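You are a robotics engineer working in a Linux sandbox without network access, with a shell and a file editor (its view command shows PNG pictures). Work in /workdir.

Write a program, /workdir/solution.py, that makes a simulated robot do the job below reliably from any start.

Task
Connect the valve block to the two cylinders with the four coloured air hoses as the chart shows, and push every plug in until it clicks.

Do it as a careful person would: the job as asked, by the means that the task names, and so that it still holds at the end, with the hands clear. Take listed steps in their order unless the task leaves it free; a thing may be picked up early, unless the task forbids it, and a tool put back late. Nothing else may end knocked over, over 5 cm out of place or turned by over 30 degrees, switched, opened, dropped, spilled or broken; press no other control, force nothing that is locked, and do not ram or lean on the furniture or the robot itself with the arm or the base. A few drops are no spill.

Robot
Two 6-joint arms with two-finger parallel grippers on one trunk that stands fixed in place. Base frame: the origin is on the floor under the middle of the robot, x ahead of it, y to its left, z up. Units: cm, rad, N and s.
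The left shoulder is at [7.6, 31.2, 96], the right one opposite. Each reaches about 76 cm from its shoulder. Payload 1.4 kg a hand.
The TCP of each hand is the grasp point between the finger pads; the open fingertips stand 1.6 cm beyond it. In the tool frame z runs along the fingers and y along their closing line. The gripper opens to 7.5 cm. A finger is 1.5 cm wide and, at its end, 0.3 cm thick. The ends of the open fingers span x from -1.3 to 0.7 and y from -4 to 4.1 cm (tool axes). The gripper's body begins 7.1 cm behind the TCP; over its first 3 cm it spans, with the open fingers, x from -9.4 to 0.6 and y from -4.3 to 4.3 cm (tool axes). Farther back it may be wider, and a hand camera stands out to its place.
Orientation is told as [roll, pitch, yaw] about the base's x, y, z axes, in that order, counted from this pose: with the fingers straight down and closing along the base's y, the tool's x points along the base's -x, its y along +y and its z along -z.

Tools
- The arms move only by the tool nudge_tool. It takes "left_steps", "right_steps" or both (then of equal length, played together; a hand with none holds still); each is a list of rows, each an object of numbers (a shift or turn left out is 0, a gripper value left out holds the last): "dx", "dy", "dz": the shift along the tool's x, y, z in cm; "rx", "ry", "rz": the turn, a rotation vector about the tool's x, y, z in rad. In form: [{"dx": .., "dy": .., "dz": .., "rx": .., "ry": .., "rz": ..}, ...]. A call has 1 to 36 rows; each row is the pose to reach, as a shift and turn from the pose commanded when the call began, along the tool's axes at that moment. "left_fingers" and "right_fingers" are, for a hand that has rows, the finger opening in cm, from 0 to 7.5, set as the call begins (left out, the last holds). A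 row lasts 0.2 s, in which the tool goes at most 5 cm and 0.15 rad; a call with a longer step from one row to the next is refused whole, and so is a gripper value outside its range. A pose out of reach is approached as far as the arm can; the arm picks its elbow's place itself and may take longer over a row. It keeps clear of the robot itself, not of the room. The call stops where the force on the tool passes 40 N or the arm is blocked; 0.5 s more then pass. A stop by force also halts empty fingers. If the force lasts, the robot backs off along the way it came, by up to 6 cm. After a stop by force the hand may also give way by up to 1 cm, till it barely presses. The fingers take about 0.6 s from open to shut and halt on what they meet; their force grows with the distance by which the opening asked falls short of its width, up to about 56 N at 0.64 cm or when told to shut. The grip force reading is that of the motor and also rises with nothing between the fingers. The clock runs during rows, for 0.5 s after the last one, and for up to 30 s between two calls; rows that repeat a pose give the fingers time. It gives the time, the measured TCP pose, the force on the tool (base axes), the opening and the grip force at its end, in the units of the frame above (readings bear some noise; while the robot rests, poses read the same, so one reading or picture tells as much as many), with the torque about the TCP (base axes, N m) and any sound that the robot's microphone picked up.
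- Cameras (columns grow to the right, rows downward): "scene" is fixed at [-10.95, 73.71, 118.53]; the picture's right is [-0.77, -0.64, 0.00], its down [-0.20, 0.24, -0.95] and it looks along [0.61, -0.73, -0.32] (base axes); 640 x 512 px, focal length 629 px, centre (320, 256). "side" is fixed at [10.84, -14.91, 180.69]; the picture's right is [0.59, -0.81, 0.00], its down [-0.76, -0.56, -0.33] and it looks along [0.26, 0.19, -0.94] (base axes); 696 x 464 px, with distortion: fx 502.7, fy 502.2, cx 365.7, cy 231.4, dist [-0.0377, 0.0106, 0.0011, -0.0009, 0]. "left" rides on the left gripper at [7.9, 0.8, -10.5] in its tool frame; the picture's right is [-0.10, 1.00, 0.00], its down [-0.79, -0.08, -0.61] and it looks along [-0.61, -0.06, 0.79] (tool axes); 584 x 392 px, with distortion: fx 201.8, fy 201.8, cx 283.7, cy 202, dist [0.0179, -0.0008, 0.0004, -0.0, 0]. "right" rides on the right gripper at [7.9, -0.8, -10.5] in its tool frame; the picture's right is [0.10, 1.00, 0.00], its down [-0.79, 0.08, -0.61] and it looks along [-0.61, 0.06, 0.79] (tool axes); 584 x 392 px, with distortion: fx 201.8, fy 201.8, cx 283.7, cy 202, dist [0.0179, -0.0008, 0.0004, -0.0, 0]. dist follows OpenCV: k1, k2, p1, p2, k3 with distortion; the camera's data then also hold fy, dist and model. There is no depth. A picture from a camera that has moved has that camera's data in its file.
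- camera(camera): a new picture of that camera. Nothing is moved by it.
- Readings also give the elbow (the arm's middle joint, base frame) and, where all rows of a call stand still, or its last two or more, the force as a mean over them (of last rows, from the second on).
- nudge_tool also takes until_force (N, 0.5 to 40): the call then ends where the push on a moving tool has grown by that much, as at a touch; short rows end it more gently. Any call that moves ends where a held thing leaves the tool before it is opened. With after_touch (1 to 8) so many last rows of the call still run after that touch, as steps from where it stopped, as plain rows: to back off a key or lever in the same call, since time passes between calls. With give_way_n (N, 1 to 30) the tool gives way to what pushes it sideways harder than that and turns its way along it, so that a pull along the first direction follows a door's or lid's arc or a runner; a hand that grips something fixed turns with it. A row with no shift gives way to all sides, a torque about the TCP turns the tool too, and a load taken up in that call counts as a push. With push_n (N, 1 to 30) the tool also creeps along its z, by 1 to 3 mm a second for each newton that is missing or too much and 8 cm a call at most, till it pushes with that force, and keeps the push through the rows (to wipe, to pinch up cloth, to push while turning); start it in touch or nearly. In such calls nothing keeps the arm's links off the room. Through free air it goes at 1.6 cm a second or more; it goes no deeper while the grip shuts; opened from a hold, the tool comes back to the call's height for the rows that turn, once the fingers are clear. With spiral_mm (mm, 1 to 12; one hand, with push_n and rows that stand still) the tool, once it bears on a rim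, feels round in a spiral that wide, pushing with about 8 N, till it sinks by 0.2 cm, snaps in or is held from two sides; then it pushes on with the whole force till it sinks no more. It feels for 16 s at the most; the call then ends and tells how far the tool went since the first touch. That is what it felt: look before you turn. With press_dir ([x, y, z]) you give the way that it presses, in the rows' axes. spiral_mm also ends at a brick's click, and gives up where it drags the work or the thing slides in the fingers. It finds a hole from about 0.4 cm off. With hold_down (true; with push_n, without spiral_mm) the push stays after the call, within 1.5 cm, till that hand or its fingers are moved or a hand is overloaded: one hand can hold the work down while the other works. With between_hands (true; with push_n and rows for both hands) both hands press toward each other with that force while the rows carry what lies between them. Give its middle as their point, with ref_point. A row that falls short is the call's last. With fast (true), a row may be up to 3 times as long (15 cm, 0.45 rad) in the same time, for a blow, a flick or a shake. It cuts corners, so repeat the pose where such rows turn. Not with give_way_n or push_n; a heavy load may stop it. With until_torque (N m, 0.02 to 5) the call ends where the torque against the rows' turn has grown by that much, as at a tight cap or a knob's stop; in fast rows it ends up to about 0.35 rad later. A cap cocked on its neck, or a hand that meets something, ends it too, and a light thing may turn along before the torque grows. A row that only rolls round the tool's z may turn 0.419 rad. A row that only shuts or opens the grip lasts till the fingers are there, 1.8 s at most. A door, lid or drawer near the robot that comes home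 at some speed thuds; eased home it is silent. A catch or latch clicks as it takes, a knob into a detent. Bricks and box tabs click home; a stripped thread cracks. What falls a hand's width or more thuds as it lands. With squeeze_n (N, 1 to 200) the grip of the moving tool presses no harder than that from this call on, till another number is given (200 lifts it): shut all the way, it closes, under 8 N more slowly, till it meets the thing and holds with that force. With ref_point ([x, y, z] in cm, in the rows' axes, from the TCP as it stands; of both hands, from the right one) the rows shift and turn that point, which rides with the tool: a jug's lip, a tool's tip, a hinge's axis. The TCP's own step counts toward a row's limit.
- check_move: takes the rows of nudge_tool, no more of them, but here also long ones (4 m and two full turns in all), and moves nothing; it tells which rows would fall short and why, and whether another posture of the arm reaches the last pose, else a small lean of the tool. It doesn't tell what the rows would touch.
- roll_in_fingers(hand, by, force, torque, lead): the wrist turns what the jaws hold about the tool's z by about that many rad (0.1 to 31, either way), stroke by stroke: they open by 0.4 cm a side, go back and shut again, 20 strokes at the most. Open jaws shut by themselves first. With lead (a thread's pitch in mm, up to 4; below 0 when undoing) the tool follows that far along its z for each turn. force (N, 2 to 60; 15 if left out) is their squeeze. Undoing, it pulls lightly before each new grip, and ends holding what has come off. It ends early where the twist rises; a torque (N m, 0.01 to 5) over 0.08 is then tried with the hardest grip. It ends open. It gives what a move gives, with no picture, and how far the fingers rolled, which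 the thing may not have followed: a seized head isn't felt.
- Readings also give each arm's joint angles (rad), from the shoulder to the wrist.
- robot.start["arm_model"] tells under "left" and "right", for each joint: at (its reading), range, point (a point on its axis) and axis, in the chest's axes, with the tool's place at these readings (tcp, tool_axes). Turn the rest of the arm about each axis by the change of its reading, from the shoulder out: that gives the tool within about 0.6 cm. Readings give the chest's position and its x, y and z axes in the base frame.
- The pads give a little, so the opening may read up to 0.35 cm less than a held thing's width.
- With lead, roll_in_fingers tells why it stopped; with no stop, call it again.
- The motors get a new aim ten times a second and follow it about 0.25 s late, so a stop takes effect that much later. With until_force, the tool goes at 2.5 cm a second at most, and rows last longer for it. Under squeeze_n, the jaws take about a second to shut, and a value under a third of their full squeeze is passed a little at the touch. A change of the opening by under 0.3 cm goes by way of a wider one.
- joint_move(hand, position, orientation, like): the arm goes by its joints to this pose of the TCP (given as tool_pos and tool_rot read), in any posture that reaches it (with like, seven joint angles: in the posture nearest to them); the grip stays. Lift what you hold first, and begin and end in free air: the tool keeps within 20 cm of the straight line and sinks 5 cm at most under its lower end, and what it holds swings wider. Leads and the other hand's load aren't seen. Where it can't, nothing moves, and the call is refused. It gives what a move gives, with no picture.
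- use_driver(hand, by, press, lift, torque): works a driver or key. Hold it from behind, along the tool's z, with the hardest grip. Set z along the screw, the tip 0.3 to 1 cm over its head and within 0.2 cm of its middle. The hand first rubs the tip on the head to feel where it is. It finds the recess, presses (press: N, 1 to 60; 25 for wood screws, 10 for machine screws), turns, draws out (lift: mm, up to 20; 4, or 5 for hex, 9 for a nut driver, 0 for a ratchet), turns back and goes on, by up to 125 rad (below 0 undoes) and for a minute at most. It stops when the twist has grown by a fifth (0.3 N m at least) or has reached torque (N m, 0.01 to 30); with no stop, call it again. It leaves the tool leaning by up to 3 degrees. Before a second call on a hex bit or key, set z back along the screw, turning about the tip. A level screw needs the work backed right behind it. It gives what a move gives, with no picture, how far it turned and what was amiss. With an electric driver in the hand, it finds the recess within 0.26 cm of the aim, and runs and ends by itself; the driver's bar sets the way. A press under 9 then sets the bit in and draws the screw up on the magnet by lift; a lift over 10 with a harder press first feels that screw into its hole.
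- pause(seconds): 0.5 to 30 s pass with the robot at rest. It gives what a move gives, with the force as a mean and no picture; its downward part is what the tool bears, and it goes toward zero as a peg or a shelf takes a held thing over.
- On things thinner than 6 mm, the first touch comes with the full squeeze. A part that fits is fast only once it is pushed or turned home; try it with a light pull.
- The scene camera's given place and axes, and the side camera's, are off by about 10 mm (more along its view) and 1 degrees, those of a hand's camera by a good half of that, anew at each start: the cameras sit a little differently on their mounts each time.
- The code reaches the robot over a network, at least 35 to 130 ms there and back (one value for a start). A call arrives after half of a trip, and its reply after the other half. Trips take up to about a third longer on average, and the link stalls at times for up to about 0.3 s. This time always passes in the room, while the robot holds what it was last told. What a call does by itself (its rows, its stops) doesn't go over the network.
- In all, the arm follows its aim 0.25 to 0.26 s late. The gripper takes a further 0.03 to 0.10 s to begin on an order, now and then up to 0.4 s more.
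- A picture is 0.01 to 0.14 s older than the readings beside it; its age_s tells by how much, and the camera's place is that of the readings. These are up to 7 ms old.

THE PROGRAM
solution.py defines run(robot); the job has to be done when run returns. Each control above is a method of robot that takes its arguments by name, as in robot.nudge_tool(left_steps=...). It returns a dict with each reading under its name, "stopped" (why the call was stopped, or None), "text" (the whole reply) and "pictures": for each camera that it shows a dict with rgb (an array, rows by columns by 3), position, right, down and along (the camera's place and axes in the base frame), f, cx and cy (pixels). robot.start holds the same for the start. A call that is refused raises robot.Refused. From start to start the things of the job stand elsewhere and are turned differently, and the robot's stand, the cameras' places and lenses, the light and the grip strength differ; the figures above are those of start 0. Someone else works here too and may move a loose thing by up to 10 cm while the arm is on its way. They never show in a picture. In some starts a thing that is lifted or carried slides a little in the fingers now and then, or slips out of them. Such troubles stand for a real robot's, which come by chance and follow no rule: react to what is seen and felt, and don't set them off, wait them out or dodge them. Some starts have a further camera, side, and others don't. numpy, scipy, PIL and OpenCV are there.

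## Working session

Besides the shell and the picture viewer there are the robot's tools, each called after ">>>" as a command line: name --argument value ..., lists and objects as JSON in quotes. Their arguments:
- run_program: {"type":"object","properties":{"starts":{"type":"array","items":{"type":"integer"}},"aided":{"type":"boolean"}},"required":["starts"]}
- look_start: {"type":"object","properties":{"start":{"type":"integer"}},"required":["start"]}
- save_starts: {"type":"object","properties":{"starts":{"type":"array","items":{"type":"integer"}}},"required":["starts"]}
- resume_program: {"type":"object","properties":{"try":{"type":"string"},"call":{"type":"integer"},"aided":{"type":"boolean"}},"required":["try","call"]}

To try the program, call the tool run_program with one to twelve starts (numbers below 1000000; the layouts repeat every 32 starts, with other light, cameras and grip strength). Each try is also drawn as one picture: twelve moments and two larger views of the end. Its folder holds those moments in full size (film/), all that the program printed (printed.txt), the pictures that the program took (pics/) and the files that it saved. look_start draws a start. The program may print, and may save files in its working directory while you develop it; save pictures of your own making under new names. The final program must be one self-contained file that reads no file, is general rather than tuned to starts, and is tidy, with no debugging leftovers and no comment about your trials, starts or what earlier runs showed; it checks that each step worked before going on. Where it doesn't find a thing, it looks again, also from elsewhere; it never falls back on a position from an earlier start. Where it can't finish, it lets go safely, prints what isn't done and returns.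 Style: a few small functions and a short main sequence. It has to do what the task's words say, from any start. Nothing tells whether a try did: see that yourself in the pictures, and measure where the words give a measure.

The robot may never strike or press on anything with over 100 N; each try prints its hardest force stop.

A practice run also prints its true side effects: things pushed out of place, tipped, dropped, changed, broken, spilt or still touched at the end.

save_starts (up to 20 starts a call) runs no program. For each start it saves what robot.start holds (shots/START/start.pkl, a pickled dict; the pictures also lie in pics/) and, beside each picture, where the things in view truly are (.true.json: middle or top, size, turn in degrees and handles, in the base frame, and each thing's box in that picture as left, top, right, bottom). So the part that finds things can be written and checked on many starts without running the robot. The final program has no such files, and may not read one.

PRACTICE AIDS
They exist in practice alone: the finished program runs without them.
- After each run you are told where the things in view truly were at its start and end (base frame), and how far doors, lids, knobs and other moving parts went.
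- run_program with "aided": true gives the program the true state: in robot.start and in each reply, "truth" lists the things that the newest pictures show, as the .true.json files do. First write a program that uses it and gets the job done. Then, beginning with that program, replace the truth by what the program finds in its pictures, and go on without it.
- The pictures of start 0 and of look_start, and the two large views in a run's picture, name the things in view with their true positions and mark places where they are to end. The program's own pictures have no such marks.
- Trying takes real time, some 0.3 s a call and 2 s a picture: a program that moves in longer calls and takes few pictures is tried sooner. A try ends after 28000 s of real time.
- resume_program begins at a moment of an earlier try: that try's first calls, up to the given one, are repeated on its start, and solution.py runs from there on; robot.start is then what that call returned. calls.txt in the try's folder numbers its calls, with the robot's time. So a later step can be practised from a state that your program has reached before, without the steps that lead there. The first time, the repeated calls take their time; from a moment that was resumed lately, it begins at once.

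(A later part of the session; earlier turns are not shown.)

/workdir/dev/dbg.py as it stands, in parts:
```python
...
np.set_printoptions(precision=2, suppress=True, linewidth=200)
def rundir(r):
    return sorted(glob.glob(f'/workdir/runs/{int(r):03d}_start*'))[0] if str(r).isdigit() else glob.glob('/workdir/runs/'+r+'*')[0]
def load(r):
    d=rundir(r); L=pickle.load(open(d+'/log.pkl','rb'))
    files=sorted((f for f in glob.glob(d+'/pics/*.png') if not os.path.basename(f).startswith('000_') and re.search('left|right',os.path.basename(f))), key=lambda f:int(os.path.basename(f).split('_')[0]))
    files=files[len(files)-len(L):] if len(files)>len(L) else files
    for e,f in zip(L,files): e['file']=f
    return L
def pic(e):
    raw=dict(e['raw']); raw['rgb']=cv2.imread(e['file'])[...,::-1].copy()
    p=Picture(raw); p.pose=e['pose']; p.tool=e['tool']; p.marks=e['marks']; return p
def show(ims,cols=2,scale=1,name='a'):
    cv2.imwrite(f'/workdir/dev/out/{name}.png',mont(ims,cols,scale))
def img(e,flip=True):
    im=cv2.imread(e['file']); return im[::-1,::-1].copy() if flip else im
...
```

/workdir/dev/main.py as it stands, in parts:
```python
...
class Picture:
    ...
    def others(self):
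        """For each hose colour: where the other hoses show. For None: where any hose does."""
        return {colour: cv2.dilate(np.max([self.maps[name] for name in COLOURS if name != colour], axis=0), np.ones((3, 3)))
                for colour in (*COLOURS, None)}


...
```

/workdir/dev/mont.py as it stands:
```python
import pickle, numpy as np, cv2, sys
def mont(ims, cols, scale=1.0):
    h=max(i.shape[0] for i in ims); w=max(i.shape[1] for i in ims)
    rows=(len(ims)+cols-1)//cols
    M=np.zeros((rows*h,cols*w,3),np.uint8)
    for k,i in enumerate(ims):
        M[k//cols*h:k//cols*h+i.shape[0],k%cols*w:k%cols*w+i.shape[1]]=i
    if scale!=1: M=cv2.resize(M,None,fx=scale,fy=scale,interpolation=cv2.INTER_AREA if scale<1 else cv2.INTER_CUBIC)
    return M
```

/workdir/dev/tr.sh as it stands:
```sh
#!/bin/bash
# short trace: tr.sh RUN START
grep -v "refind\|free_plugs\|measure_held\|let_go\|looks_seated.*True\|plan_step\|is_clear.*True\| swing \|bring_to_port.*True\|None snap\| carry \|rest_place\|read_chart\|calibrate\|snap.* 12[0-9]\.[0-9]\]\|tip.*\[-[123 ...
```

```bash
cd /workdir; dev/tr.sh 21 16 130 | grep -v "push from\|tip "
```

```text
 39    53  locate  yellow -> [pic17/13 [<5.0 24.2 0.82 y16 p1> <3.3 30.3 0.88 y15 p1>]] 
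 48    62  take  yellow Plan(L <3.3 30.3 0.88 y15 p1> lean 0.65 at -0.5,0.0 2) -> True 
 52    72    snap [ 42.1  -3.5 114.4] yaw 0  TRUE (44.3,-3.8,115.1 t154) (37.8,-7.0,76.6 t19)
 65    93  plug_in yellow L 2 -> True 
 70   103  locate  yellow -> [pic26/17 [<-8.0 -10.8 0.80 y-40 p2>]] 
 79   112  take  yellow Plan(R <-8.0 -10.8 0.80 y-40 p2> lean 0.65 at -0.5,0.0 D) -> True 
 90   131  plug_in yellow R D -> True 
 94   136  locate  blue -> [pic34/5 [<9.0 -30.1 0.62 y32 p0> <6.2 -25.1 0.62 y31 p0>]] 
103   145  take  blue Plan(R <9.0 -30.1 0.62 y32 p0> lean 0.65 at -0.5,0.0 3) -> True 
107   156    snap [ 43.8  -0.6 114.8] yaw -0  TRUE (37.6,3.2,76.7 t16) (44.0,-0.2,115.8 t151)
120   177  plug_in blue R 3 -> True 
124   182  locate  blue -> [pic43/12 [<-6.8 9.4 0.63 y35 p0>]] 
134   196  take  blue Plan(L <-6.8 9.4 0.63 y35 p0> lean 0.65 at -0.5,0.0 A) -> True 
145   215  plug_in blue L A -> True 
150   223  locate  red -> [pic51/2 [<10.1 -39.1 0.55 y-28 p-0> <8.3 -42.8 0.71 y-19 p-1>]] 
159   231  take  red Plan(R <8.3 -42.8 0.71 y-19 p-1> lean 0.65 at -0.5,0.0 1) -> True 
163   244    snap [ 43.5   5.4 114.5] yaw 0  TRUE (42.7,7.6,76.6 t21) (44.0,5.7,115.0 t152)
186   278  plug_in red R 1 -> True 
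191   289  locate  red -> [pic63/11 [<-3.4 12.9 0.70 y8 p1>]] 
200   298  take  red Plan(L <-3.4 12.9 0.70 y8 p1> lean 0.65 at -0.5,0.0 B) -> True 
211   316  plug_in red L B -> True 
215   323  locate  green -> [pic71/4 [<-4.0 44.4 0.77 y-12 p1> <-5.3 38.3 0.76 y-11 p0>]] 
215   323   is_clear pic71/4 green <-4.0 44.4 0.77 y-12 p1> -> False 
215   323   is_clear pic71/4 green <-4.0 44.4 0.77 y-12 p1> -> False 
223   331  take  green Plan(L <-5.3 38.3 0.76 y-11 p0> lean 0.75 at -0.5,0.0 C) -> False 
225   334  locate  green -> [pic75/2 [<-4.0 44.6 0.73 y-12 p1> <-5.3 38.4 0.85 y-10 p0>]] 
225   334   is_clear pic75/2 green <-4.0 44.6 0.73 y-12 p1> -> False 
225   334   is_clear pic75/2 green <-4.0 44.6 0.73 y-12 p1> -> False 
233   341  take  green Plan(L <-5.3 38.4 0.85 y-10 p0> lean 0.30 at -0.3,0.0 None) -> True 
239   351  lay_down  green L <-0.3 0.0 0.70 y180 p-17> -> None 
241   352  locate  green -> [pic80/6 [<-4.3 31.0 0.82 y-2 p1> <-4.6 43.0 0.69 y18 p1>]] 
241   352   is_clear pic80/6 green <-4.6 43.0 0.69 y18 p1> -> False 
241   352   is_clear pic80/6 green <-4.6 43.0 0.69 y18 p1> -> False 
250   361  take  green Plan(L <-4.3 31.0 0.82 y-2 p1> lean 0.75 at -0.5,0.0 C) -> True 
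254   373    snap [ 41.8 -13.9 114.3] yaw 0  TRUE (38.1,-11.0,76.6 t18) (43.6,-14.1,114.7 t148)
277   408  plug_in green L C -> True 
281   413  locate  green -> [pic92/10 [<-5.7 -2.6 0.85 y27 p1>]] 
281   413   is_clear pic92/10 green <-5.7 -2.6 0.85 y27 p1> -> False 
281   413   is_clear pic92/10 green <-5.7 -2.6 0.85 y27 p1> -> False 
285   425  take  green Plan(R <-5.7 -2.6 0.90 y27 p1> lean 0.28 at -4.0,-0.1 None) -> True 
291   435  lay_down  green R <-4.0 -0.1 0.58 y177 p-16> -> None 
293   437  locate  green -> [pic94/10 [<-3.5 -4.3 0.72 y17 p-1>]] 
296   444  take  green Plan(R <-3.5 -4.3 0.90 y17 p-1> lean 0.61 at -4.0,-0.1 None) -> True 
302   453  lay_down  green R <-4.0 -0.1 0.45 y-179 p-35> -> None 
304   455  locate  green -> [pic96/10 [<-3.9 -4.4 0.79 y18 p0>]] 
307   461  take  green Plan(R <-3.9 -4.4 0.90 y18 p0> lean 0.30 at -4.8,-0.0 None) -> True 
313   470  lay_down  green R <-4.8 -0.0 0.52 y180 p-17> -> None 
315   472  locate  green -> [pic98/9 [<-3.6 -3.5 0.64 y18 p0>]] 
315   472   is_clear pic98/9 green <-3.6 -3.5 0.64 y18 p0> -> False 
315   472   is_clear pic98/9 green <-3.6 -3.5 0.64 y18 p0> -> False 
318   478  take  green Plan(R <-3.6 -3.5 0.90 y18 p0> lean 0.60 at -4.1,-0.0 None) -> True 
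324   487  lay_down  green R <-4.1 -0.0 0.50 y-180 p-34> -> None 
326   489  locate  green -> [pic100/9 [<-3.2 -3.9 0.79 y15 p1>]] 
326   489   is_clear pic100/9 green <-3.2 -3.9 0.79 y15 p1> -> False 
326   489   is_clear pic100/9 green <-3.2 -3.9 0.79 y15 p1> -> False 
329   496  take  green Plan(R <-3.2 -3.9 0.90 y15 p1> lean 0.59 at -4.4,-0.1 None) -> True 
335   505  lay_down  green R <-4.4 -0.1 0.54 y-177 p-34> -> None 
337   507  locate  green -> [pic102/9 [<-3.7 -3.9 0.64 y18 p-1>]] 
337   507   is_clear pic102/9 green <-3.7 -3.9 0.64 y18 p-1> -> False 
337   507   is_clear pic102/9 green <-3.7 -3.9 0.64 y18 p-1> -> False 
340   513  take  green Plan(R <-3.7 -3.9 0.90 y18 p-1> lean 0.31 at -5.0,-0.0 None) -> True 
346   522  lay_down  green R <-5.0 -0.0 0.44 y180 p-18> -> None 
349   529 inspect  -> None 
351   531  locate  green -> [pic105/10 [<-3.3 -3.9 0.79 y19 p0>]] 
351   531   is_clear pic105/10 green <-3.3 -3.9 0.79 y19 p0> -> False 
351   531   is_clear pic105/10 green <-3.3 -3.9 0.79 y19 p0> -> False 
355   544  take  green Plan(R <-3.3 -3.9 0.90 y19 p0> lean 0.59 at -4.3,-0.0 None) -> True 
361   553  lay_down  green R <-4.3 -0.0 0.53 y179 p-34> -> None 
363   555  locate  green -> [pic107/8 [<-3.9 -4.0 0.71 y18 p0>]] 
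363   555   is_clear pic107/8 green <-3.9 -4.0 0.71 y18 p0> -> False 
363   555   is_clear pic107/8 green <-3.9 -4.0 0.71 y18 p0> -> False 
366   561  take  green Plan(R <-3.9 -4.0 0.90 y18 p0> lean 0.30 at -4.6,-0.0 None) -> True 
372   570  lay_down  green R <-4.6 -0.0 0.51 y180 p-17> -> None 
374   572  locate  green -> [pic109/9 [<-3.5 -3.9 0.79 y17 p0>]] 
374   572   is_clear pic109/9 green <-3.5 -3.9 0.79 y17 p0> -> False 
374   572   is_clear pic109/9 green <-3.5 -3.9 0.79 y17 p0> -> False 
377   578  take  green Plan(R <-3.5 -3.9 0.90 y17 p0> lean 0.60 at -4.1,0.0 None) -> True 
383   588  lay_down  green R <-4.1 0.0 0.50 y-179 p-34> -> None 
385   590  locate  green -> [pic111/9 [<-3.6 -4.0 0.74 y17 p-0>]] 
388   596  take  green Plan(R <-3.6 -4.0 0.90 y17 p-0> lean 0.30 at -5.1,0.0 None) -> True 
394   605  lay_down  green R <-5.1 0.0 0.50 y-179 p-17> -> None 
396   607  locate  green -> [pic113/8 [<-3.5 -3.8 0.80 y17 p0>]] 
399   613  take  green Plan(R <-3.5 -3.8 0.90 y17 p0> lean 0.59 at -4.2,-0.1 None) -> True 
405   622  lay_down  green R <-4.2 -0.1 0.53 y-179 p-34> -> None 
407   624  locate  green -> [pic115/9 [<-4.3 -3.7 0.71 y21 p-1>]] 
410   631  take  green Plan(R <-4.3 -3.7 0.90 y21 p-1> lean 0.32 at -4.4,-0.0 None) -> True 
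416   640  lay_down  green R <-4.4 -0.0 0.43 y-177 p-18> -> None 
418   642  locate  green -> [pic117/9 [<-4.1 -3.7 0.78 y19 p0>]] 
418   642   is_clear pic117/9 green <-4.1 -3.7 0.78 y19 p0> -> False 
418   642   is_clear pic117/9 green <-4.1 -3.7 0.78 y19 p0> -> False 
421   648  take  green Plan(R <-4.1 -3.7 0.90 y19 p0> lean 0.30 at -4.6,0.0 None) -> True 
427   657  lay_down  green R <-4.6 0.0 0.52 y179 p-17> -> None 
429   659  locate  green -> [pic119/10 [<-3.8 -4.1 0.68 y18 p-1>]] 
432   665  take  green Plan(R <-3.8 -4.1 0.90 y18 p-1> lean 0.32 at -4.6,0.0 None) -> True 
438   674  lay_down  green R <-4.6 0.0 0.39 y180 p-19> -> None 
440   676  locate  green -> [pic121/9 [<-3.4 -3.9 0.70 y17 p0>]] 
440   676   is_clear pic121/9 green <-3.4 -3.9 0.70 y17 p0> -> False 
440   676   is_clear pic121/9 green <-3.4 -3.9 0.70 y17 p0> -> False 
443   683  take  green Plan(R <-3.4 -3.9 0.90 y17 p0> lean 0.60 at -4.2,-0.0 None) -> True 
449   692  lay_down  green R <-4.2 -0.0 0.51 y-179 p-34> -> None 
452   698 inspect  -> None 
454   701  locate  green -> [pic124/10 [<-3.7 -4.0 0.81 y20 p1>]] 
454   701   is_clear pic124/10 green <-3.7 -4.0 0.81 y20 p1> -> False 
454   701   is_clear pic124/10 green <-3.7 -4.0 0.81 y20 p1> -> False 
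458   714  take  green Plan(R <-3.7 -4.0 0.90 y20 p1> lean 0.59 at -4.1,-0.1 None) -> True 
464   722  lay_down  green R <-4.1 -0.1 0.55 y178 p-34> -> None 
466   724  locate  green -> [pic126/10 [<-3.9 -4.0 0.69 y20 p-1>]] 
469   731  take  green Plan(R <-3.9 -4.0 0.90 y20 p-1> lean 0.32 at -4.5,0.0 None) -> True 
475   740  lay_down  green R <-4.5 0.0 0.42 y178 p-18> -> None 
477   742  locate  green -> [pic128/9 [<-3.2 -4.2 0.70 y14 p-1>]] 
477   742   is_clear pic128/9 green <-3.2 -4.2 0.70 y14 p-1> -> False 
477   742   is_clear pic128/9 green <-3.2 -4.2 0.70 y14 p-1> -> False 
480   748  take  green Plan(R <-3.2 -4.2 0.90 y14 p-1> lean 0.62 at -4.4,-0.1 None) -> True 
484   754    !! ['lay_down'] stopped in row 5 (R hand): the force on the tool passed its limit at 40 N (the readings are from afte
486   758  lay_down  green R <-4.4 -0.1 0.42 y-176 p-35> -> None 
488   760  locate  green -> [pic130/9 [<-3.6 -3.9 0.76 y16 p0>]] 
488   760   is_clear pic130/9 green <-3.6 -3.9 0.76 y16 p0> -> False 
488   760   is_clear pic130/9 green <-3.6 -3.9 0.76 y16 p0> -> False 
491   766  take  green Plan(R <-3.6 -3.9 0.90 y16 p0> lean 0.29 at -4.9,-0.1 None) -> True 
497   774  lay_down  green R <-4.9 -0.1 0.54 y-178 p-17> -> None 
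499   776  locate  green -> [pic132/9 [<-3.4 -3.8 0.80 y16 p0>]] 
502   783  take  green Plan(R <-3.4 -3.8 0.90 y16 p0> lean 0.59 at -4.3,-0.1 None) -> True 
508   792  lay_down  green R <-4.3 -0.1 0.53 y-178 p-34> -> None 
510   794  locate  green -> [pic134/10 [<-4.5 -3.6 0.78 y21 p0>]] 
510   794   is_clear pic134/10 green <-4.5 -3.6 0.78 y21 p0> -> False 
510   794   is_clear pic134/10 green <-4.5 -3.6 0.78 y21 p0> -> False 
513   800  take  green Plan(R <-4.5 -3.6 0.90 y21 p0> lean 0.29 at -4.3,-0.0 None) -> True 
519   809  lay_down  green R <-4.3 -0.0 0.52 y-177 p-17> -> None 
521   811  locate  green -> [pic136/10 [<-4.3 -4.8 0.84 y19 p0>]] 
529   819  take  green Plan(R <-4.3 -4.8 0.84 y19 p0> lean 0.65 at -0.5,0.0 4) -> False 
531   821  locate  green -> [pic140/11 [<-4.3 -4.8 0.72 y20 p1>]] 
531   821   is_clear pic140/11 green <-4.3 -4.8 0.72 y20 p1> -> False 
531   821   is_clear pic140/11 green <-4.3 -4.8 0.72 y20 p1> -> False 
534   827  take  green Plan(R <-4.3 -4.8 0.90 y20 p1> lean 0.29 at -4.4,0.0 None) -> True 
540   836  lay_down  green R <-4.4 0.0 0.55 y178 p-16> -> None 
542   837  locate  green -> [pic142/10 [<-3.8 -4.0 0.72 y19 p-1>]] 
545   844  take  green Plan(R <-3.8 -4.0 0.90 y19 p-1> lean 0.31 at -4.5,0.0 None) -> True 
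551   852  lay_down  green R <-4.5 0.0 0.45 y179 p-18> -> None 
554   859 inspect  -> None 
```

```bash
cd /workdir/dev; sed -i 's|^def rundir(r):|def rundir(r):\n    if isinstance(r,tuple): return "/workdir/runs/%03d_start%d"%r|' dbg.py; python3 - <<'E'
from dbg import *
L=load((21,16))
p=pic(L[71])
show([img(L[71]),(255*p.others['green'][::-1,::-1,None].repeat(3,2)).astype(np.uint8),img(L[92]),img(L[96]),img(L[97]),img(L[139])],2)
E
grep -A8 "^215" ../runs/021_start16/trace.txt | cut -c1-200 | tail -9
```

```text
215   323  plan_step  green pic71/4 [<-4.0 44.4 0.77 y-12 p1> <-5.3 38.3 0.76 y-11 p0>] -> Plan(left <-5.3 38.3 0.76 y-11 p0> lean 0.75 turn False at -0.5,0.0 C) 
217   326   refind pic72/10 green <-5.3 38.3 0.76 y-11 p0> 1 -> <-5.5 38.4 0.99 y-10 p1> 
219   327   refind pic73/8 green <-5.5 38.4 0.99 y-10 p1> 1 -> <-5.3 38.4 0.93 y-11 p2> 
221   328   refind pic74/10 green <-5.3 38.4 0.93 y-11 p0> 0 -> None 
223   331   let_go left -> None 
223   331  take  green Plan(left <-5.3 38.3 0.76 y-11 p0> lean 0.75 turn False at -0.5,0.0 C) -> False 
225   334   free_plugs  pic75/2 green -> [<-4.0 44.6 0.73 y-12 p1> <-5.3 38.4 0.85 y-10 p0>] 
225   334  locate  green -> [pic75/2 [<-4.0 44.6 0.73 y-12 p1> <-5.3 38.4 0.85 y-10 p0>]] 
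225   334   is_clear pic75/2 green <-4.0 44.6 0.73 y-12 p1> -> False 
```

View /workdir/dev/out/a.png

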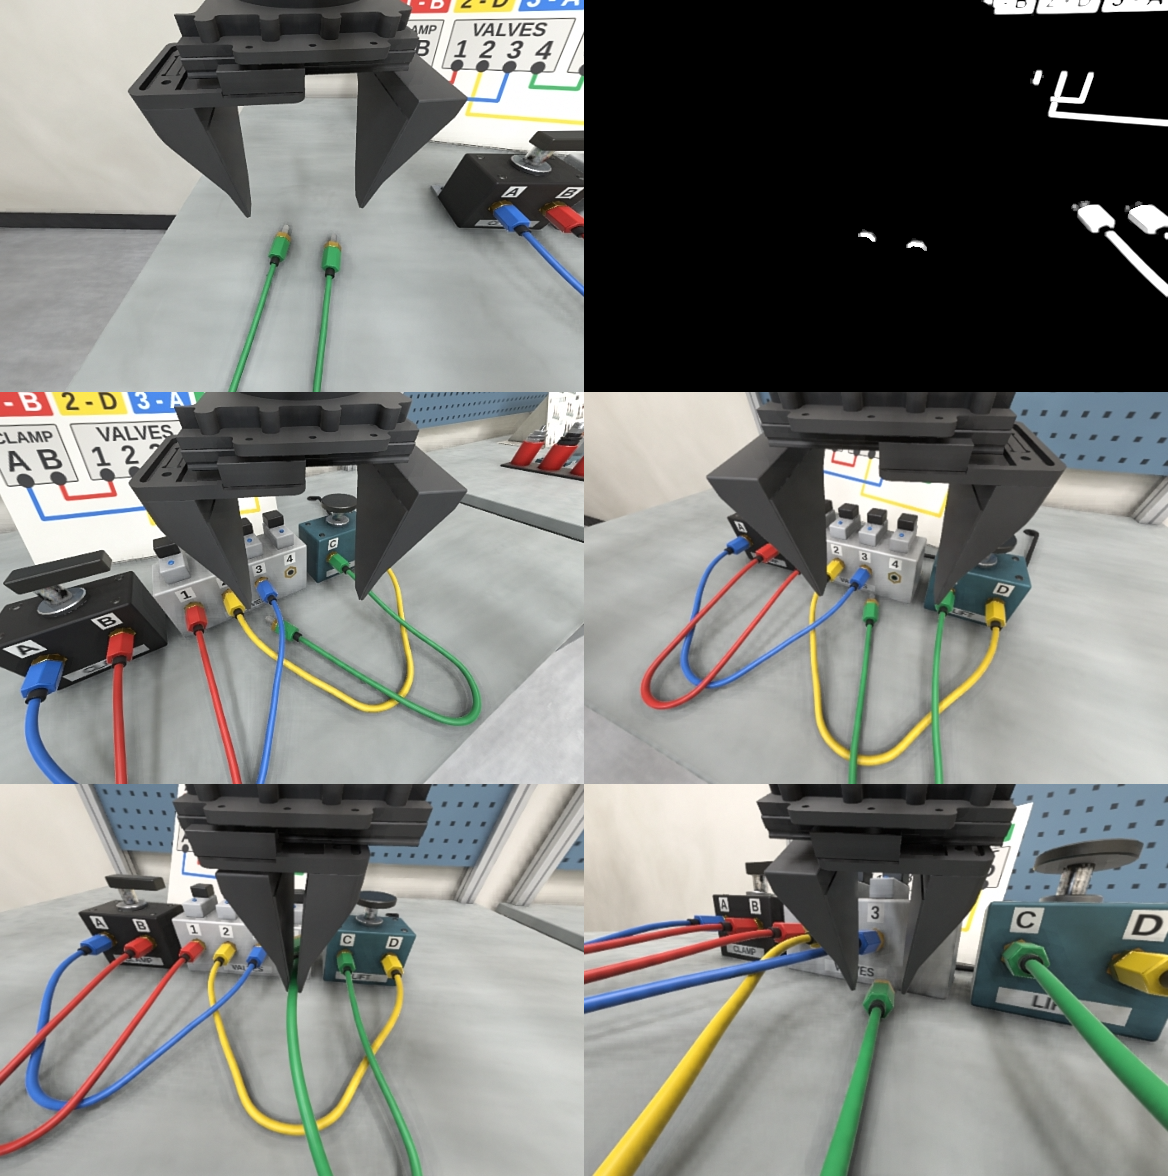

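```bash
cd /workdir; sed -i 's/is_clear\.\*True/is_clear/' dev/tr.sh; dev/tr.sh 21 23 125 | grep -v "push from\|tip \|lay_down\|snap" | head -120
```

```text
 87   134  locate  yellow -> [pic38/15 []] 
 90   142  take  yellow Plan(L <3.8 20.3 0.90 y-90 p0> lean 0.60 at -6.0,0.0 None) -> True 
 98   157  locate  yellow -> [pic40/17 [<-1.6 38.9 0.88 y98 p2> <31.7 -13.5 0.84 y94 p1>]] 
107   168  take  yellow Plan(L <-1.6 38.9 0.88 y98 p2> lean 0.65 at -0.5,0.0 2) -> True 
124   205  plug_in yellow L 2 -> True 
128   211  locate  yellow -> [pic49/16 [<-7.6 -4.4 0.78 y-17 p-1>]] 
138   224  take  yellow Plan(R <-7.6 -4.4 0.78 y-17 p-1> lean 0.65 at -0.5,0.0 D) -> True 
159   258  plug_in yellow R D -> True 
163   263  locate  blue -> [pic60/3 [<7.3 -27.1 0.58 y25 p-0> <10.0 -32.8 0.55 y26 p1>]] 
171   272  take  blue Plan(R <7.3 -27.1 0.58 y25 p-0> lean 0.30 at -0.3,0.0 None) -> True 
172   274    !! ['carry'] stopped in row 11 (R hand): the held thing L the tool; the commanded pose is now the measured one t
179   284  locate  blue -> [pic65/12 [<7.7 -25.8 0.60 y23 p-4> <10.0 -32.7 0.75 y19 p-3>]] 
187   292  take  blue Plan(R <7.7 -25.8 0.60 y23 p-4> lean 0.30 at -0.3,0.0 None) -> True 
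195   304  locate  blue -> [pic70/12 [<-3.8 -30.7 0.64 y-3 p-0> <-3.6 -34.9 0.77 y4 p-0>]] 
204   312  take  blue Plan(R <-3.6 -34.9 0.77 y4 p-0> lean 0.65 at -0.5,0.0 3) -> True 
223   350  plug_in blue R 3 -> True 
227   356  locate  blue -> [pic80/12 [<-7.1 10.1 0.67 y36 p-0>]] 
237   370  take  blue Plan(L <-7.1 10.1 0.67 y36 p-0> lean 0.65 at -0.5,0.0 A) -> True 
248   389  plug_in blue L A -> True 
253   398  locate  red -> [pic88/0 [<18.4 -33.6 0.71 y-4 p-0> <18.2 -39.7 0.75 y-5 p-1>]] 
262   406  take  red Plan(R <18.2 -39.7 0.75 y-5 p-1> lean 0.65 at -0.5,0.0 1) -> True 
279   441  plug_in red R 1 -> True 
284   451  locate  red -> [pic97/12 [<-4.0 15.2 0.79 y16 p0>]] 
293   460  take  red Plan(L <-4.0 15.2 0.79 y16 p0> lean 0.65 at -0.5,0.0 B) -> True 
304   477  plug_in red L B -> True 
308   483  locate  green -> [pic105/2 [<-0.4 43.0 0.72 y-18 p1> <1.4 46.6 0.78 y-28 p1>]] 
311   490  take  green Plan(L <-0.4 43.0 0.90 y-18 p1> lean 0.29 at -4.2,-0.0 None) -> True 
319   501  locate  green -> [pic107/8 [<-4.6 40.1 0.74 y13 p1> <-4.2 31.0 0.82 y1 p0>]] 
328   509  take  green Plan(L <-4.2 31.0 0.82 y1 p0> lean 0.75 at -0.5,0.0 C) -> True 
345   542  plug_in green L C -> True 
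349   547  locate  green -> [pic116/10 [<-7.5 -1.9 0.85 y30 p-0>]] 
353   560  take  green Plan(R <-7.5 -1.9 0.90 y30 p-0> lean 0.31 at -5.0,-0.1 None) -> True 
361   571  locate  green -> [pic118/8 [<-5.8 -1.2 0.72 y30 p-3>]] 
364   577  take  green Plan(R <-5.8 -1.2 0.90 y30 p-3> lean 0.35 at -4.3,0.1 None) -> True 
372   588  locate  green -> [pic120/8 [<-6.8 -0.6 0.82 y35 p-3>]] 
375   594  take  green Plan(R <-6.8 -0.6 0.90 y35 p-3> lean 0.34 at -4.4,0.1 None) -> True 
383   606  locate  green -> [pic122/8 [<-8.2 -1.4 0.76 y40 p-3>]] 
386   612  take  green Plan(R <-8.2 -1.4 0.90 y40 p-3> lean 0.35 at -4.2,-0.1 None) -> True 
398   627  locate  green -> [pic126/6 [<-6.2 -0.6 0.74 y34 p-2>]] 
401   633  take  green Plan(R <-6.2 -0.6 0.90 y34 p-2> lean 0.33 at -5.1,0.0 None) -> True 
409   644  locate  green -> [pic128/8 [<-8.0 -1.0 0.65 y34 p-3>]] 
412   651  take  green Plan(R <-8.0 -1.0 0.90 y34 p-3> lean 0.35 at -4.3,-0.1 None) -> True 
420   662  locate  green -> [pic130/8 [<-8.5 -1.6 0.77 y37 p-3>]] 
423   668  take  green Plan(R <-8.5 -1.6 0.90 y37 p-3> lean 0.36 at -4.8,0.0 None) -> True 
432   684 inspect  -> None 
434   687  locate  green -> [pic133/9 [<-9.3 -2.3 0.89 y53 p-1>]] 
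438   699  take  green Plan(R <-9.3 -2.3 0.90 y53 p-1> lean 0.31 at -4.0,0.1 None) -> True 
446   711  locate  green -> [pic135/8 [<-4.9 -2.9 0.64 y27 p-6>]] 
449   717  take  green Plan(R <-4.9 -2.9 0.90 y27 p-6> lean 0.40 at -3.9,0.1 None) -> True 
457   728  locate  green -> [pic137/6 [<-12.3 -0.1 0.81 y57 p-2>]] 
460   735  take  green Plan(R <-12.3 -0.1 0.90 y57 p-2> lean 0.34 at -8.8,0.4 None) -> True 
468   748  locate  green -> [pic139/7 [<-11.8 -1.0 1.79 y38 p8>]] 
471   754  take  green Plan(R <-11.8 -1.0 1.79 y38 p8> lean 0.17 at -8.1,0.4 None) -> True 
479   766  locate  green -> [pic141/8 [<-7.1 -6.4 0.64 y4 p-5>]] 
482   772  take  green Plan(R <-7.1 -6.4 0.90 y4 p-5> lean 0.34 at -10.3,0.1 None) -> True 
490   784  locate  green -> [pic143/8 [<-9.8 -2.6 0.80 y32 p-4>]] 
493   790  take  green Plan(R <-9.8 -2.6 0.90 y32 p-4> lean 0.36 at -3.8,0.2 None) -> True 
501   802  locate  green -> [pic145/6 [<-10.8 -3.7 1.81 y23 p8>]] 
505   807  take  green Plan(R <-10.8 -3.7 1.81 y23 p8> lean 0.65 at -0.5,0.0 4) -> False 
507   810  locate  green -> [pic147/6 [<-10.7 -3.7 1.70 y22 p8>]] 
515   817  take  green Plan(R <-10.7 -3.7 1.70 y22 p8> lean 0.30 at -0.3,0.0 None) -> True 
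523   828  locate  green -> [pic152/6 [<-10.6 -2.3 0.68 y37 p-4>]] 
526   834  take  green Plan(R <-10.6 -2.3 0.90 y37 p-4> lean 0.36 at -8.0,0.7 None) -> True 
535   850 inspect  -> None 
537   852  locate  green -> [pic155/10 [<-10.8 -2.9 2.15 y34 p2>]] 
542   863  take  green Plan(R <-10.8 -2.9 2.15 y34 p2> lean 0.65 at -0.5,0.0 4) -> False 
544   865  locate  green -> [pic157/7 [<-10.5 -1.9 2.04 y35 p7>]] 
552   872  take  green Plan(R <-10.5 -1.9 2.04 y35 p7> lean 0.30 at -0.3,0.0 None) -> True 
560   884  locate  green -> [pic162/7 [<-10.5 -2.7 0.73 y34 p-4>]] 
563   890  take  green Plan(R <-10.5 -2.7 0.90 y34 p-4> lean 0.37 at -7.9,0.5 None) -> True 
571   901  locate  green -> [pic164/7 [<-10.6 -1.9 1.97 y35 p8>]] 
575   907  take  green Plan(R <-10.6 -1.9 1.97 y35 p8> lean 0.75 at -0.5,0.0 4) -> False 
577   909  locate  green -> [pic166/8 [<-10.6 -2.0 2.00 y36 p8>]] 
585   916  take  green Plan(R <-10.6 -2.0 2.00 y36 p8> lean 0.30 at -0.3,0.0 None) -> True 
593   928  locate  green -> [pic171/6 [<-10.6 -2.7 0.74 y33 p-4>]] 
596   934  take  green Plan(R <-10.6 -2.7 0.90 y33 p-4> lean 0.37 at -7.8,0.4 None) -> True 
604   946  locate  green -> [pic173/7 [<-10.6 -1.8 1.92 y37 p7>]] 
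612   953  take  green Plan(R <-10.6 -1.8 1.92 y37 p7> lean 0.30 at -0.3,0.0 None) -> True 
620   964  locate  green -> [pic178/7 [<-10.4 -3.0 0.75 y33 p-4>]] 
623   970  take  green Plan(R <-10.4 -3.0 0.90 y33 p-4> lean 0.37 at -8.0,0.5 None) -> True 
631   982  locate  green -> [pic180/6 [<-10.5 -2.0 1.94 y36 p7>]] 
639   989  take  green Plan(R <-10.5 -2.0 1.94 y36 p7> lean 0.30 at -0.3,0.0 None) -> True 
648  1006 inspect  -> None 
```

```bash
cd /workdir; dev/tr.sh 21 3 125 | grep -v "push from\|tip \|lay_down\|snap" | head -100; grep -h '!!' runs/021*/trace.txt | grep -v "None snap" | cut -c1-330
```

```text
 39    57  locate  yellow -> [pic17/7 [<7.3 23.7 0.72 y-24 p-0> <10.2 29.2 0.63 y-24 p0>]] 
 48    67  take  yellow Plan(L <10.2 29.2 0.63 y-24 p0> lean 0.65 at -0.5,0.0 2) -> True 
 65   100  plug_in yellow L 2 -> True 
 70   110  locate  yellow -> [pic26/17 [<-7.7 -10.3 0.78 y-39 p2>]] 
 79   118  take  yellow Plan(R <-7.7 -10.3 0.78 y-39 p2> lean 0.65 at -0.5,0.0 D) -> True 
 90   138  plug_in yellow R D -> True 
 94   143  locate  blue -> [pic34/6 [<6.8 -23.0 0.49 y25 p-0> <9.1 -28.7 0.86 y27 p0>]] 
 97   150  take  blue Plan(R <6.8 -23.0 0.90 y25 p-0> lean 0.60 at -5.8,0.0 None) -> True 
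143   220  locate  blue -> [pic54/13 []] 
146   226  take  blue Plan(R <-8.5 -31.4 0.90 y0 p0> lean 0.30 at -6.0,0.0 None) -> True 
190   292  locate  blue -> [pic73/14 []] 
193   298  take  blue Plan(R <-8.4 -26.1 0.90 y-12 p0> lean 0.30 at -6.0,0.0 None) -> True 
201   309  locate  blue -> [pic75/10 [<5.5 -36.3 0.55 y1 p-2>]] 
204   316  take  blue Plan(R <5.5 -36.3 0.90 y1 p-2> lean 0.34 at -5.9,-0.1 None) -> True 
250   385  locate  blue -> [pic95/12 []] 
253   392  take  blue Plan(R <-8.2 -32.6 0.90 y12 p0> lean 0.30 at -6.0,0.0 None) -> True 
261   403  locate  blue -> [pic97/10 [<0.0 -31.6 0.77 y-6 p1> <0.1 -27.9 0.62 y-11 p1>]] 
270   411  take  blue Plan(R <0.1 -27.9 0.62 y-11 p1> lean 0.65 at -0.5,0.0 A) -> True 
287   446  plug_in blue R A -> True 
291   451  locate  blue -> [pic106/15 [<-8.7 6.1 0.84 y-44 p2>]] 
300   460  take  blue Plan(R <-8.7 6.1 0.84 y-44 p2> lean 0.65 at -0.5,0.0 3) -> True 
311   479  plug_in blue R 3 -> True 
315   485  locate  red -> [pic114/0 [<22.4 -30.1 0.78 y-23 p2> <20.2 -36.0 0.60 y-23 p-1>]] 
324   494  take  red Plan(R <20.2 -36.0 0.60 y-23 p-1> lean 0.65 at -0.5,0.0 1) -> True 
341   527  plug_in red R 1 -> True 
345   533  locate  red -> [pic123/9 [<-5.3 16.0 0.62 y17 p-0>]] 
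355   547  take  red Plan(L <-5.3 16.0 0.62 y17 p-0> lean 0.65 at -0.5,0.0 B) -> True 
378   583  plug_in red L B -> True 
382   589  locate  green -> [pic135/1 [<14.1 35.3 0.69 y-10 p-1> <14.8 41.6 0.71 y-11 p-1>]] 
391   597  take  green Plan(L <14.8 41.6 0.71 y-11 p-1> lean 0.65 at -0.5,0.0 4) -> True 
408   632  plug_in green L 4 -> True 
413   642  locate  green -> [pic144/10 [<-4.5 -14.8 0.73 y-20 p1>]] 
416   649  take  green Plan(R <-4.5 -14.8 0.90 y-20 p1> lean 0.28 at -3.4,0.1 None) -> True 
424   660  locate  green -> [pic146/9 [<-3.8 -15.2 0.56 y-22 p0>]] 
427   667  take  green Plan(R <-3.8 -15.2 0.90 y-22 p0> lean 0.59 at -3.9,-0.1 None) -> True 
435   678  locate  green -> [pic148/8 [<-3.4 -15.1 0.63 y-21 p1>]] 
438   686  take  green Plan(R <-3.4 -15.1 0.90 y-21 p1> lean 0.59 at -4.4,-0.0 None) -> True 
446   697  locate  green -> [pic150/8 [<-3.6 -15.5 0.68 y-21 p1>]] 
449   704  take  green Plan(R <-3.6 -15.5 0.90 y-21 p1> lean 0.58 at -3.8,-0.0 None) -> True 
457   715  locate  green -> [pic152/9 [<-3.9 -15.1 0.70 y-22 p1>]] 
460   722  take  green Plan(R <-3.9 -15.1 0.90 y-22 p1> lean 0.29 at -4.4,-0.0 None) -> True 
468   733  locate  green -> [pic154/9 [<-3.5 -15.1 0.72 y-19 p0>]] 
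471   740  take  green Plan(R <-3.5 -15.1 0.90 y-19 p0> lean 0.60 at -4.1,0.0 None) -> True 
479   751  locate  green -> [pic156/9 [<-3.5 -15.0 0.63 y-19 p0>]] 
482   758  take  green Plan(R <-3.5 -15.0 0.90 y-19 p0> lean 0.29 at -4.6,-0.1 None) -> True 
490   768  locate  green -> [pic158/9 [<-3.4 -15.0 0.62 y-18 p1>]] 
493   775  take  green Plan(R <-3.4 -15.0 0.90 y-18 p1> lean 0.29 at -4.7,0.0 None) -> True 
502   791 inspect  -> None 
505   798  locate  green -> [pic161/8 [<-4.3 -15.9 0.74 y-24 p1>]] 
508   805  take  green Plan(R <-4.3 -15.9 0.90 y-24 p1> lean 0.59 at -3.5,0.0 None) -> True 
516   817  locate  green -> [pic163/9 [<-3.6 -15.2 0.67 y-22 p1>]] 
519   824  take  green Plan(R <-3.6 -15.2 0.90 y-22 p1> lean 0.29 at -4.7,-0.1 None) -> True 
527   834  locate  green -> [pic165/8 [<-3.6 -15.5 0.66 y-22 p0>]] 
530   841  take  green Plan(R <-3.6 -15.5 0.90 y-22 p0> lean 0.59 at -4.0,-0.0 None) -> True 
538   853  locate  green -> [pic167/9 [<-3.5 -14.7 0.67 y-19 p1>]] 
541   860  take  green Plan(R <-3.5 -14.7 0.90 y-19 p1> lean 0.59 at -4.1,-0.0 None) -> True 
549   871  locate  green -> [pic169/9 [<-4.1 -15.4 0.69 y-23 p0>]] 
552   878  take  green Plan(R <-4.1 -15.4 0.90 y-23 p0> lean 0.59 at -3.7,0.0 None) -> True 
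560   889  locate  green -> [pic171/8 [<-4.0 -15.4 0.71 y-22 p1>]] 
563   896  take  green Plan(R <-4.0 -15.4 0.90 y-22 p1> lean 0.59 at -3.8,0.0 None) -> True 
571   907  locate  green -> [pic173/9 [<-3.5 -14.8 0.70 y-19 p0>]] 
574   914  take  green Plan(R <-3.5 -14.8 0.90 y-19 p0> lean 0.59 at -4.2,-0.0 None) -> True 
582   925  locate  green -> [pic175/8 [<-3.6 -15.3 0.75 y-20 p1>]] 
585   932  take  green Plan(R <-3.6 -15.3 0.90 y-20 p1> lean 0.59 at -4.0,0.0 None) -> True 
593   943  locate  green -> [pic177/9 [<-3.7 -15.3 0.70 y-21 p0>]] 
596   950  take  green Plan(R <-3.7 -15.3 0.90 y-21 p0> lean 0.59 at -4.0,0.0 None) -> True 
605   966 inspect  -> None 
608   973  locate  green -> [pic180/8 [<-4.0 -14.9 0.74 y-21 p1>]] 
611   980  take  green Plan(R <-4.0 -14.9 0.90 y-21 p1> lean 0.29 at -4.7,-0.0 None) -> True 
619   991  locate  green -> [pic182/9 [<-4.0 -15.5 0.65 y-23 p1>]] 
622   998  take  green Plan(R <-4.0 -15.5 0.90 y-23 p1> lean 0.59 at -3.8,-0.0 None) -> True 
630  1009  locate  green -> [pic184/9 [<-3.2 -14.9 0.54 y-19 p-1>]] 
633  1016  take  green Plan(R <-3.2 -14.9 0.90 y-19 p-1> lean 0.62 at -4.5,-0.0 None) -> True 
641  1028  locate  green -> [pic186/9 [<-3.9 -15.3 0.69 y-22 p1>]] 
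644  1035  take  green Plan(R <-3.9 -15.3 0.90 y-22 p1> lean 0.59 at -3.8,-0.0 None) -> True 
652  1046  locate  green -> [pic188/8 [<-3.5 -15.3 0.61 y-19 p-0>]] 
655  1053  take  green Plan(R <-3.5 -15.3 0.90 y-19 p-0> lean 0.60 at -4.1,0.0 None) -> True 
663  1064  locate  green -> [pic190/7 [<-3.8 -15.5 0.66 y-22 p1>]] 
666  1071  take  green Plan(R <-3.8 -15.5 0.90 y-22 p1> lean 0.58 at -3.8,-0.0 None) -> True 
674  1082  locate  green -> [pic192/8 [<-3.7 -15.2 0.70 y-21 p0>]] 
677  1089  take  green Plan(R <-3.7 -15.2 0.90 y-21 p0> lean 0.30 at -4.7,-0.1 None) -> True 
685  1100  locate  green -> [pic194/9 [<-3.9 -15.6 0.64 y-23 p0>]] 
688  1107  take  green Plan(R <-3.9 -15.6 0.90 y-23 p0> lean 0.59 at -3.8,-0.0 None) -> True 
696  1118  locate  green -> [pic196/9 [<-3.8 -15.5 0.59 y-23 p1>]] 
699  1126  take  green Plan(R <-3.8 -15.5 0.90 y-23 p1> lean 0.58 at -3.7,-0.0 None) -> True 
708  1141 inspect  -> None 
484   754    !! ['lay_down'] stopped in row 5 (right hand): the force on the tool passed its limit at 40 N (the readings are from after the stop); the commanded pose is now the measured one None
172   274    !! ['carry'] stopped in row 11 (right hand): the held thing left the tool; the commanded pose is now the measured one thud
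600   940    !! ['lay_down'] stopped in row 6 (right hand): the force on the tool passed its limit at 40 N (the readings are from after the stop); the commanded pose is now the measured one None
637  1022    !! ['lay_down'] stopped in row 5 (right hand): the force on the tool passed its limit at 40 N (the readings are from after the stop); the commanded pose is now the measured one None
```

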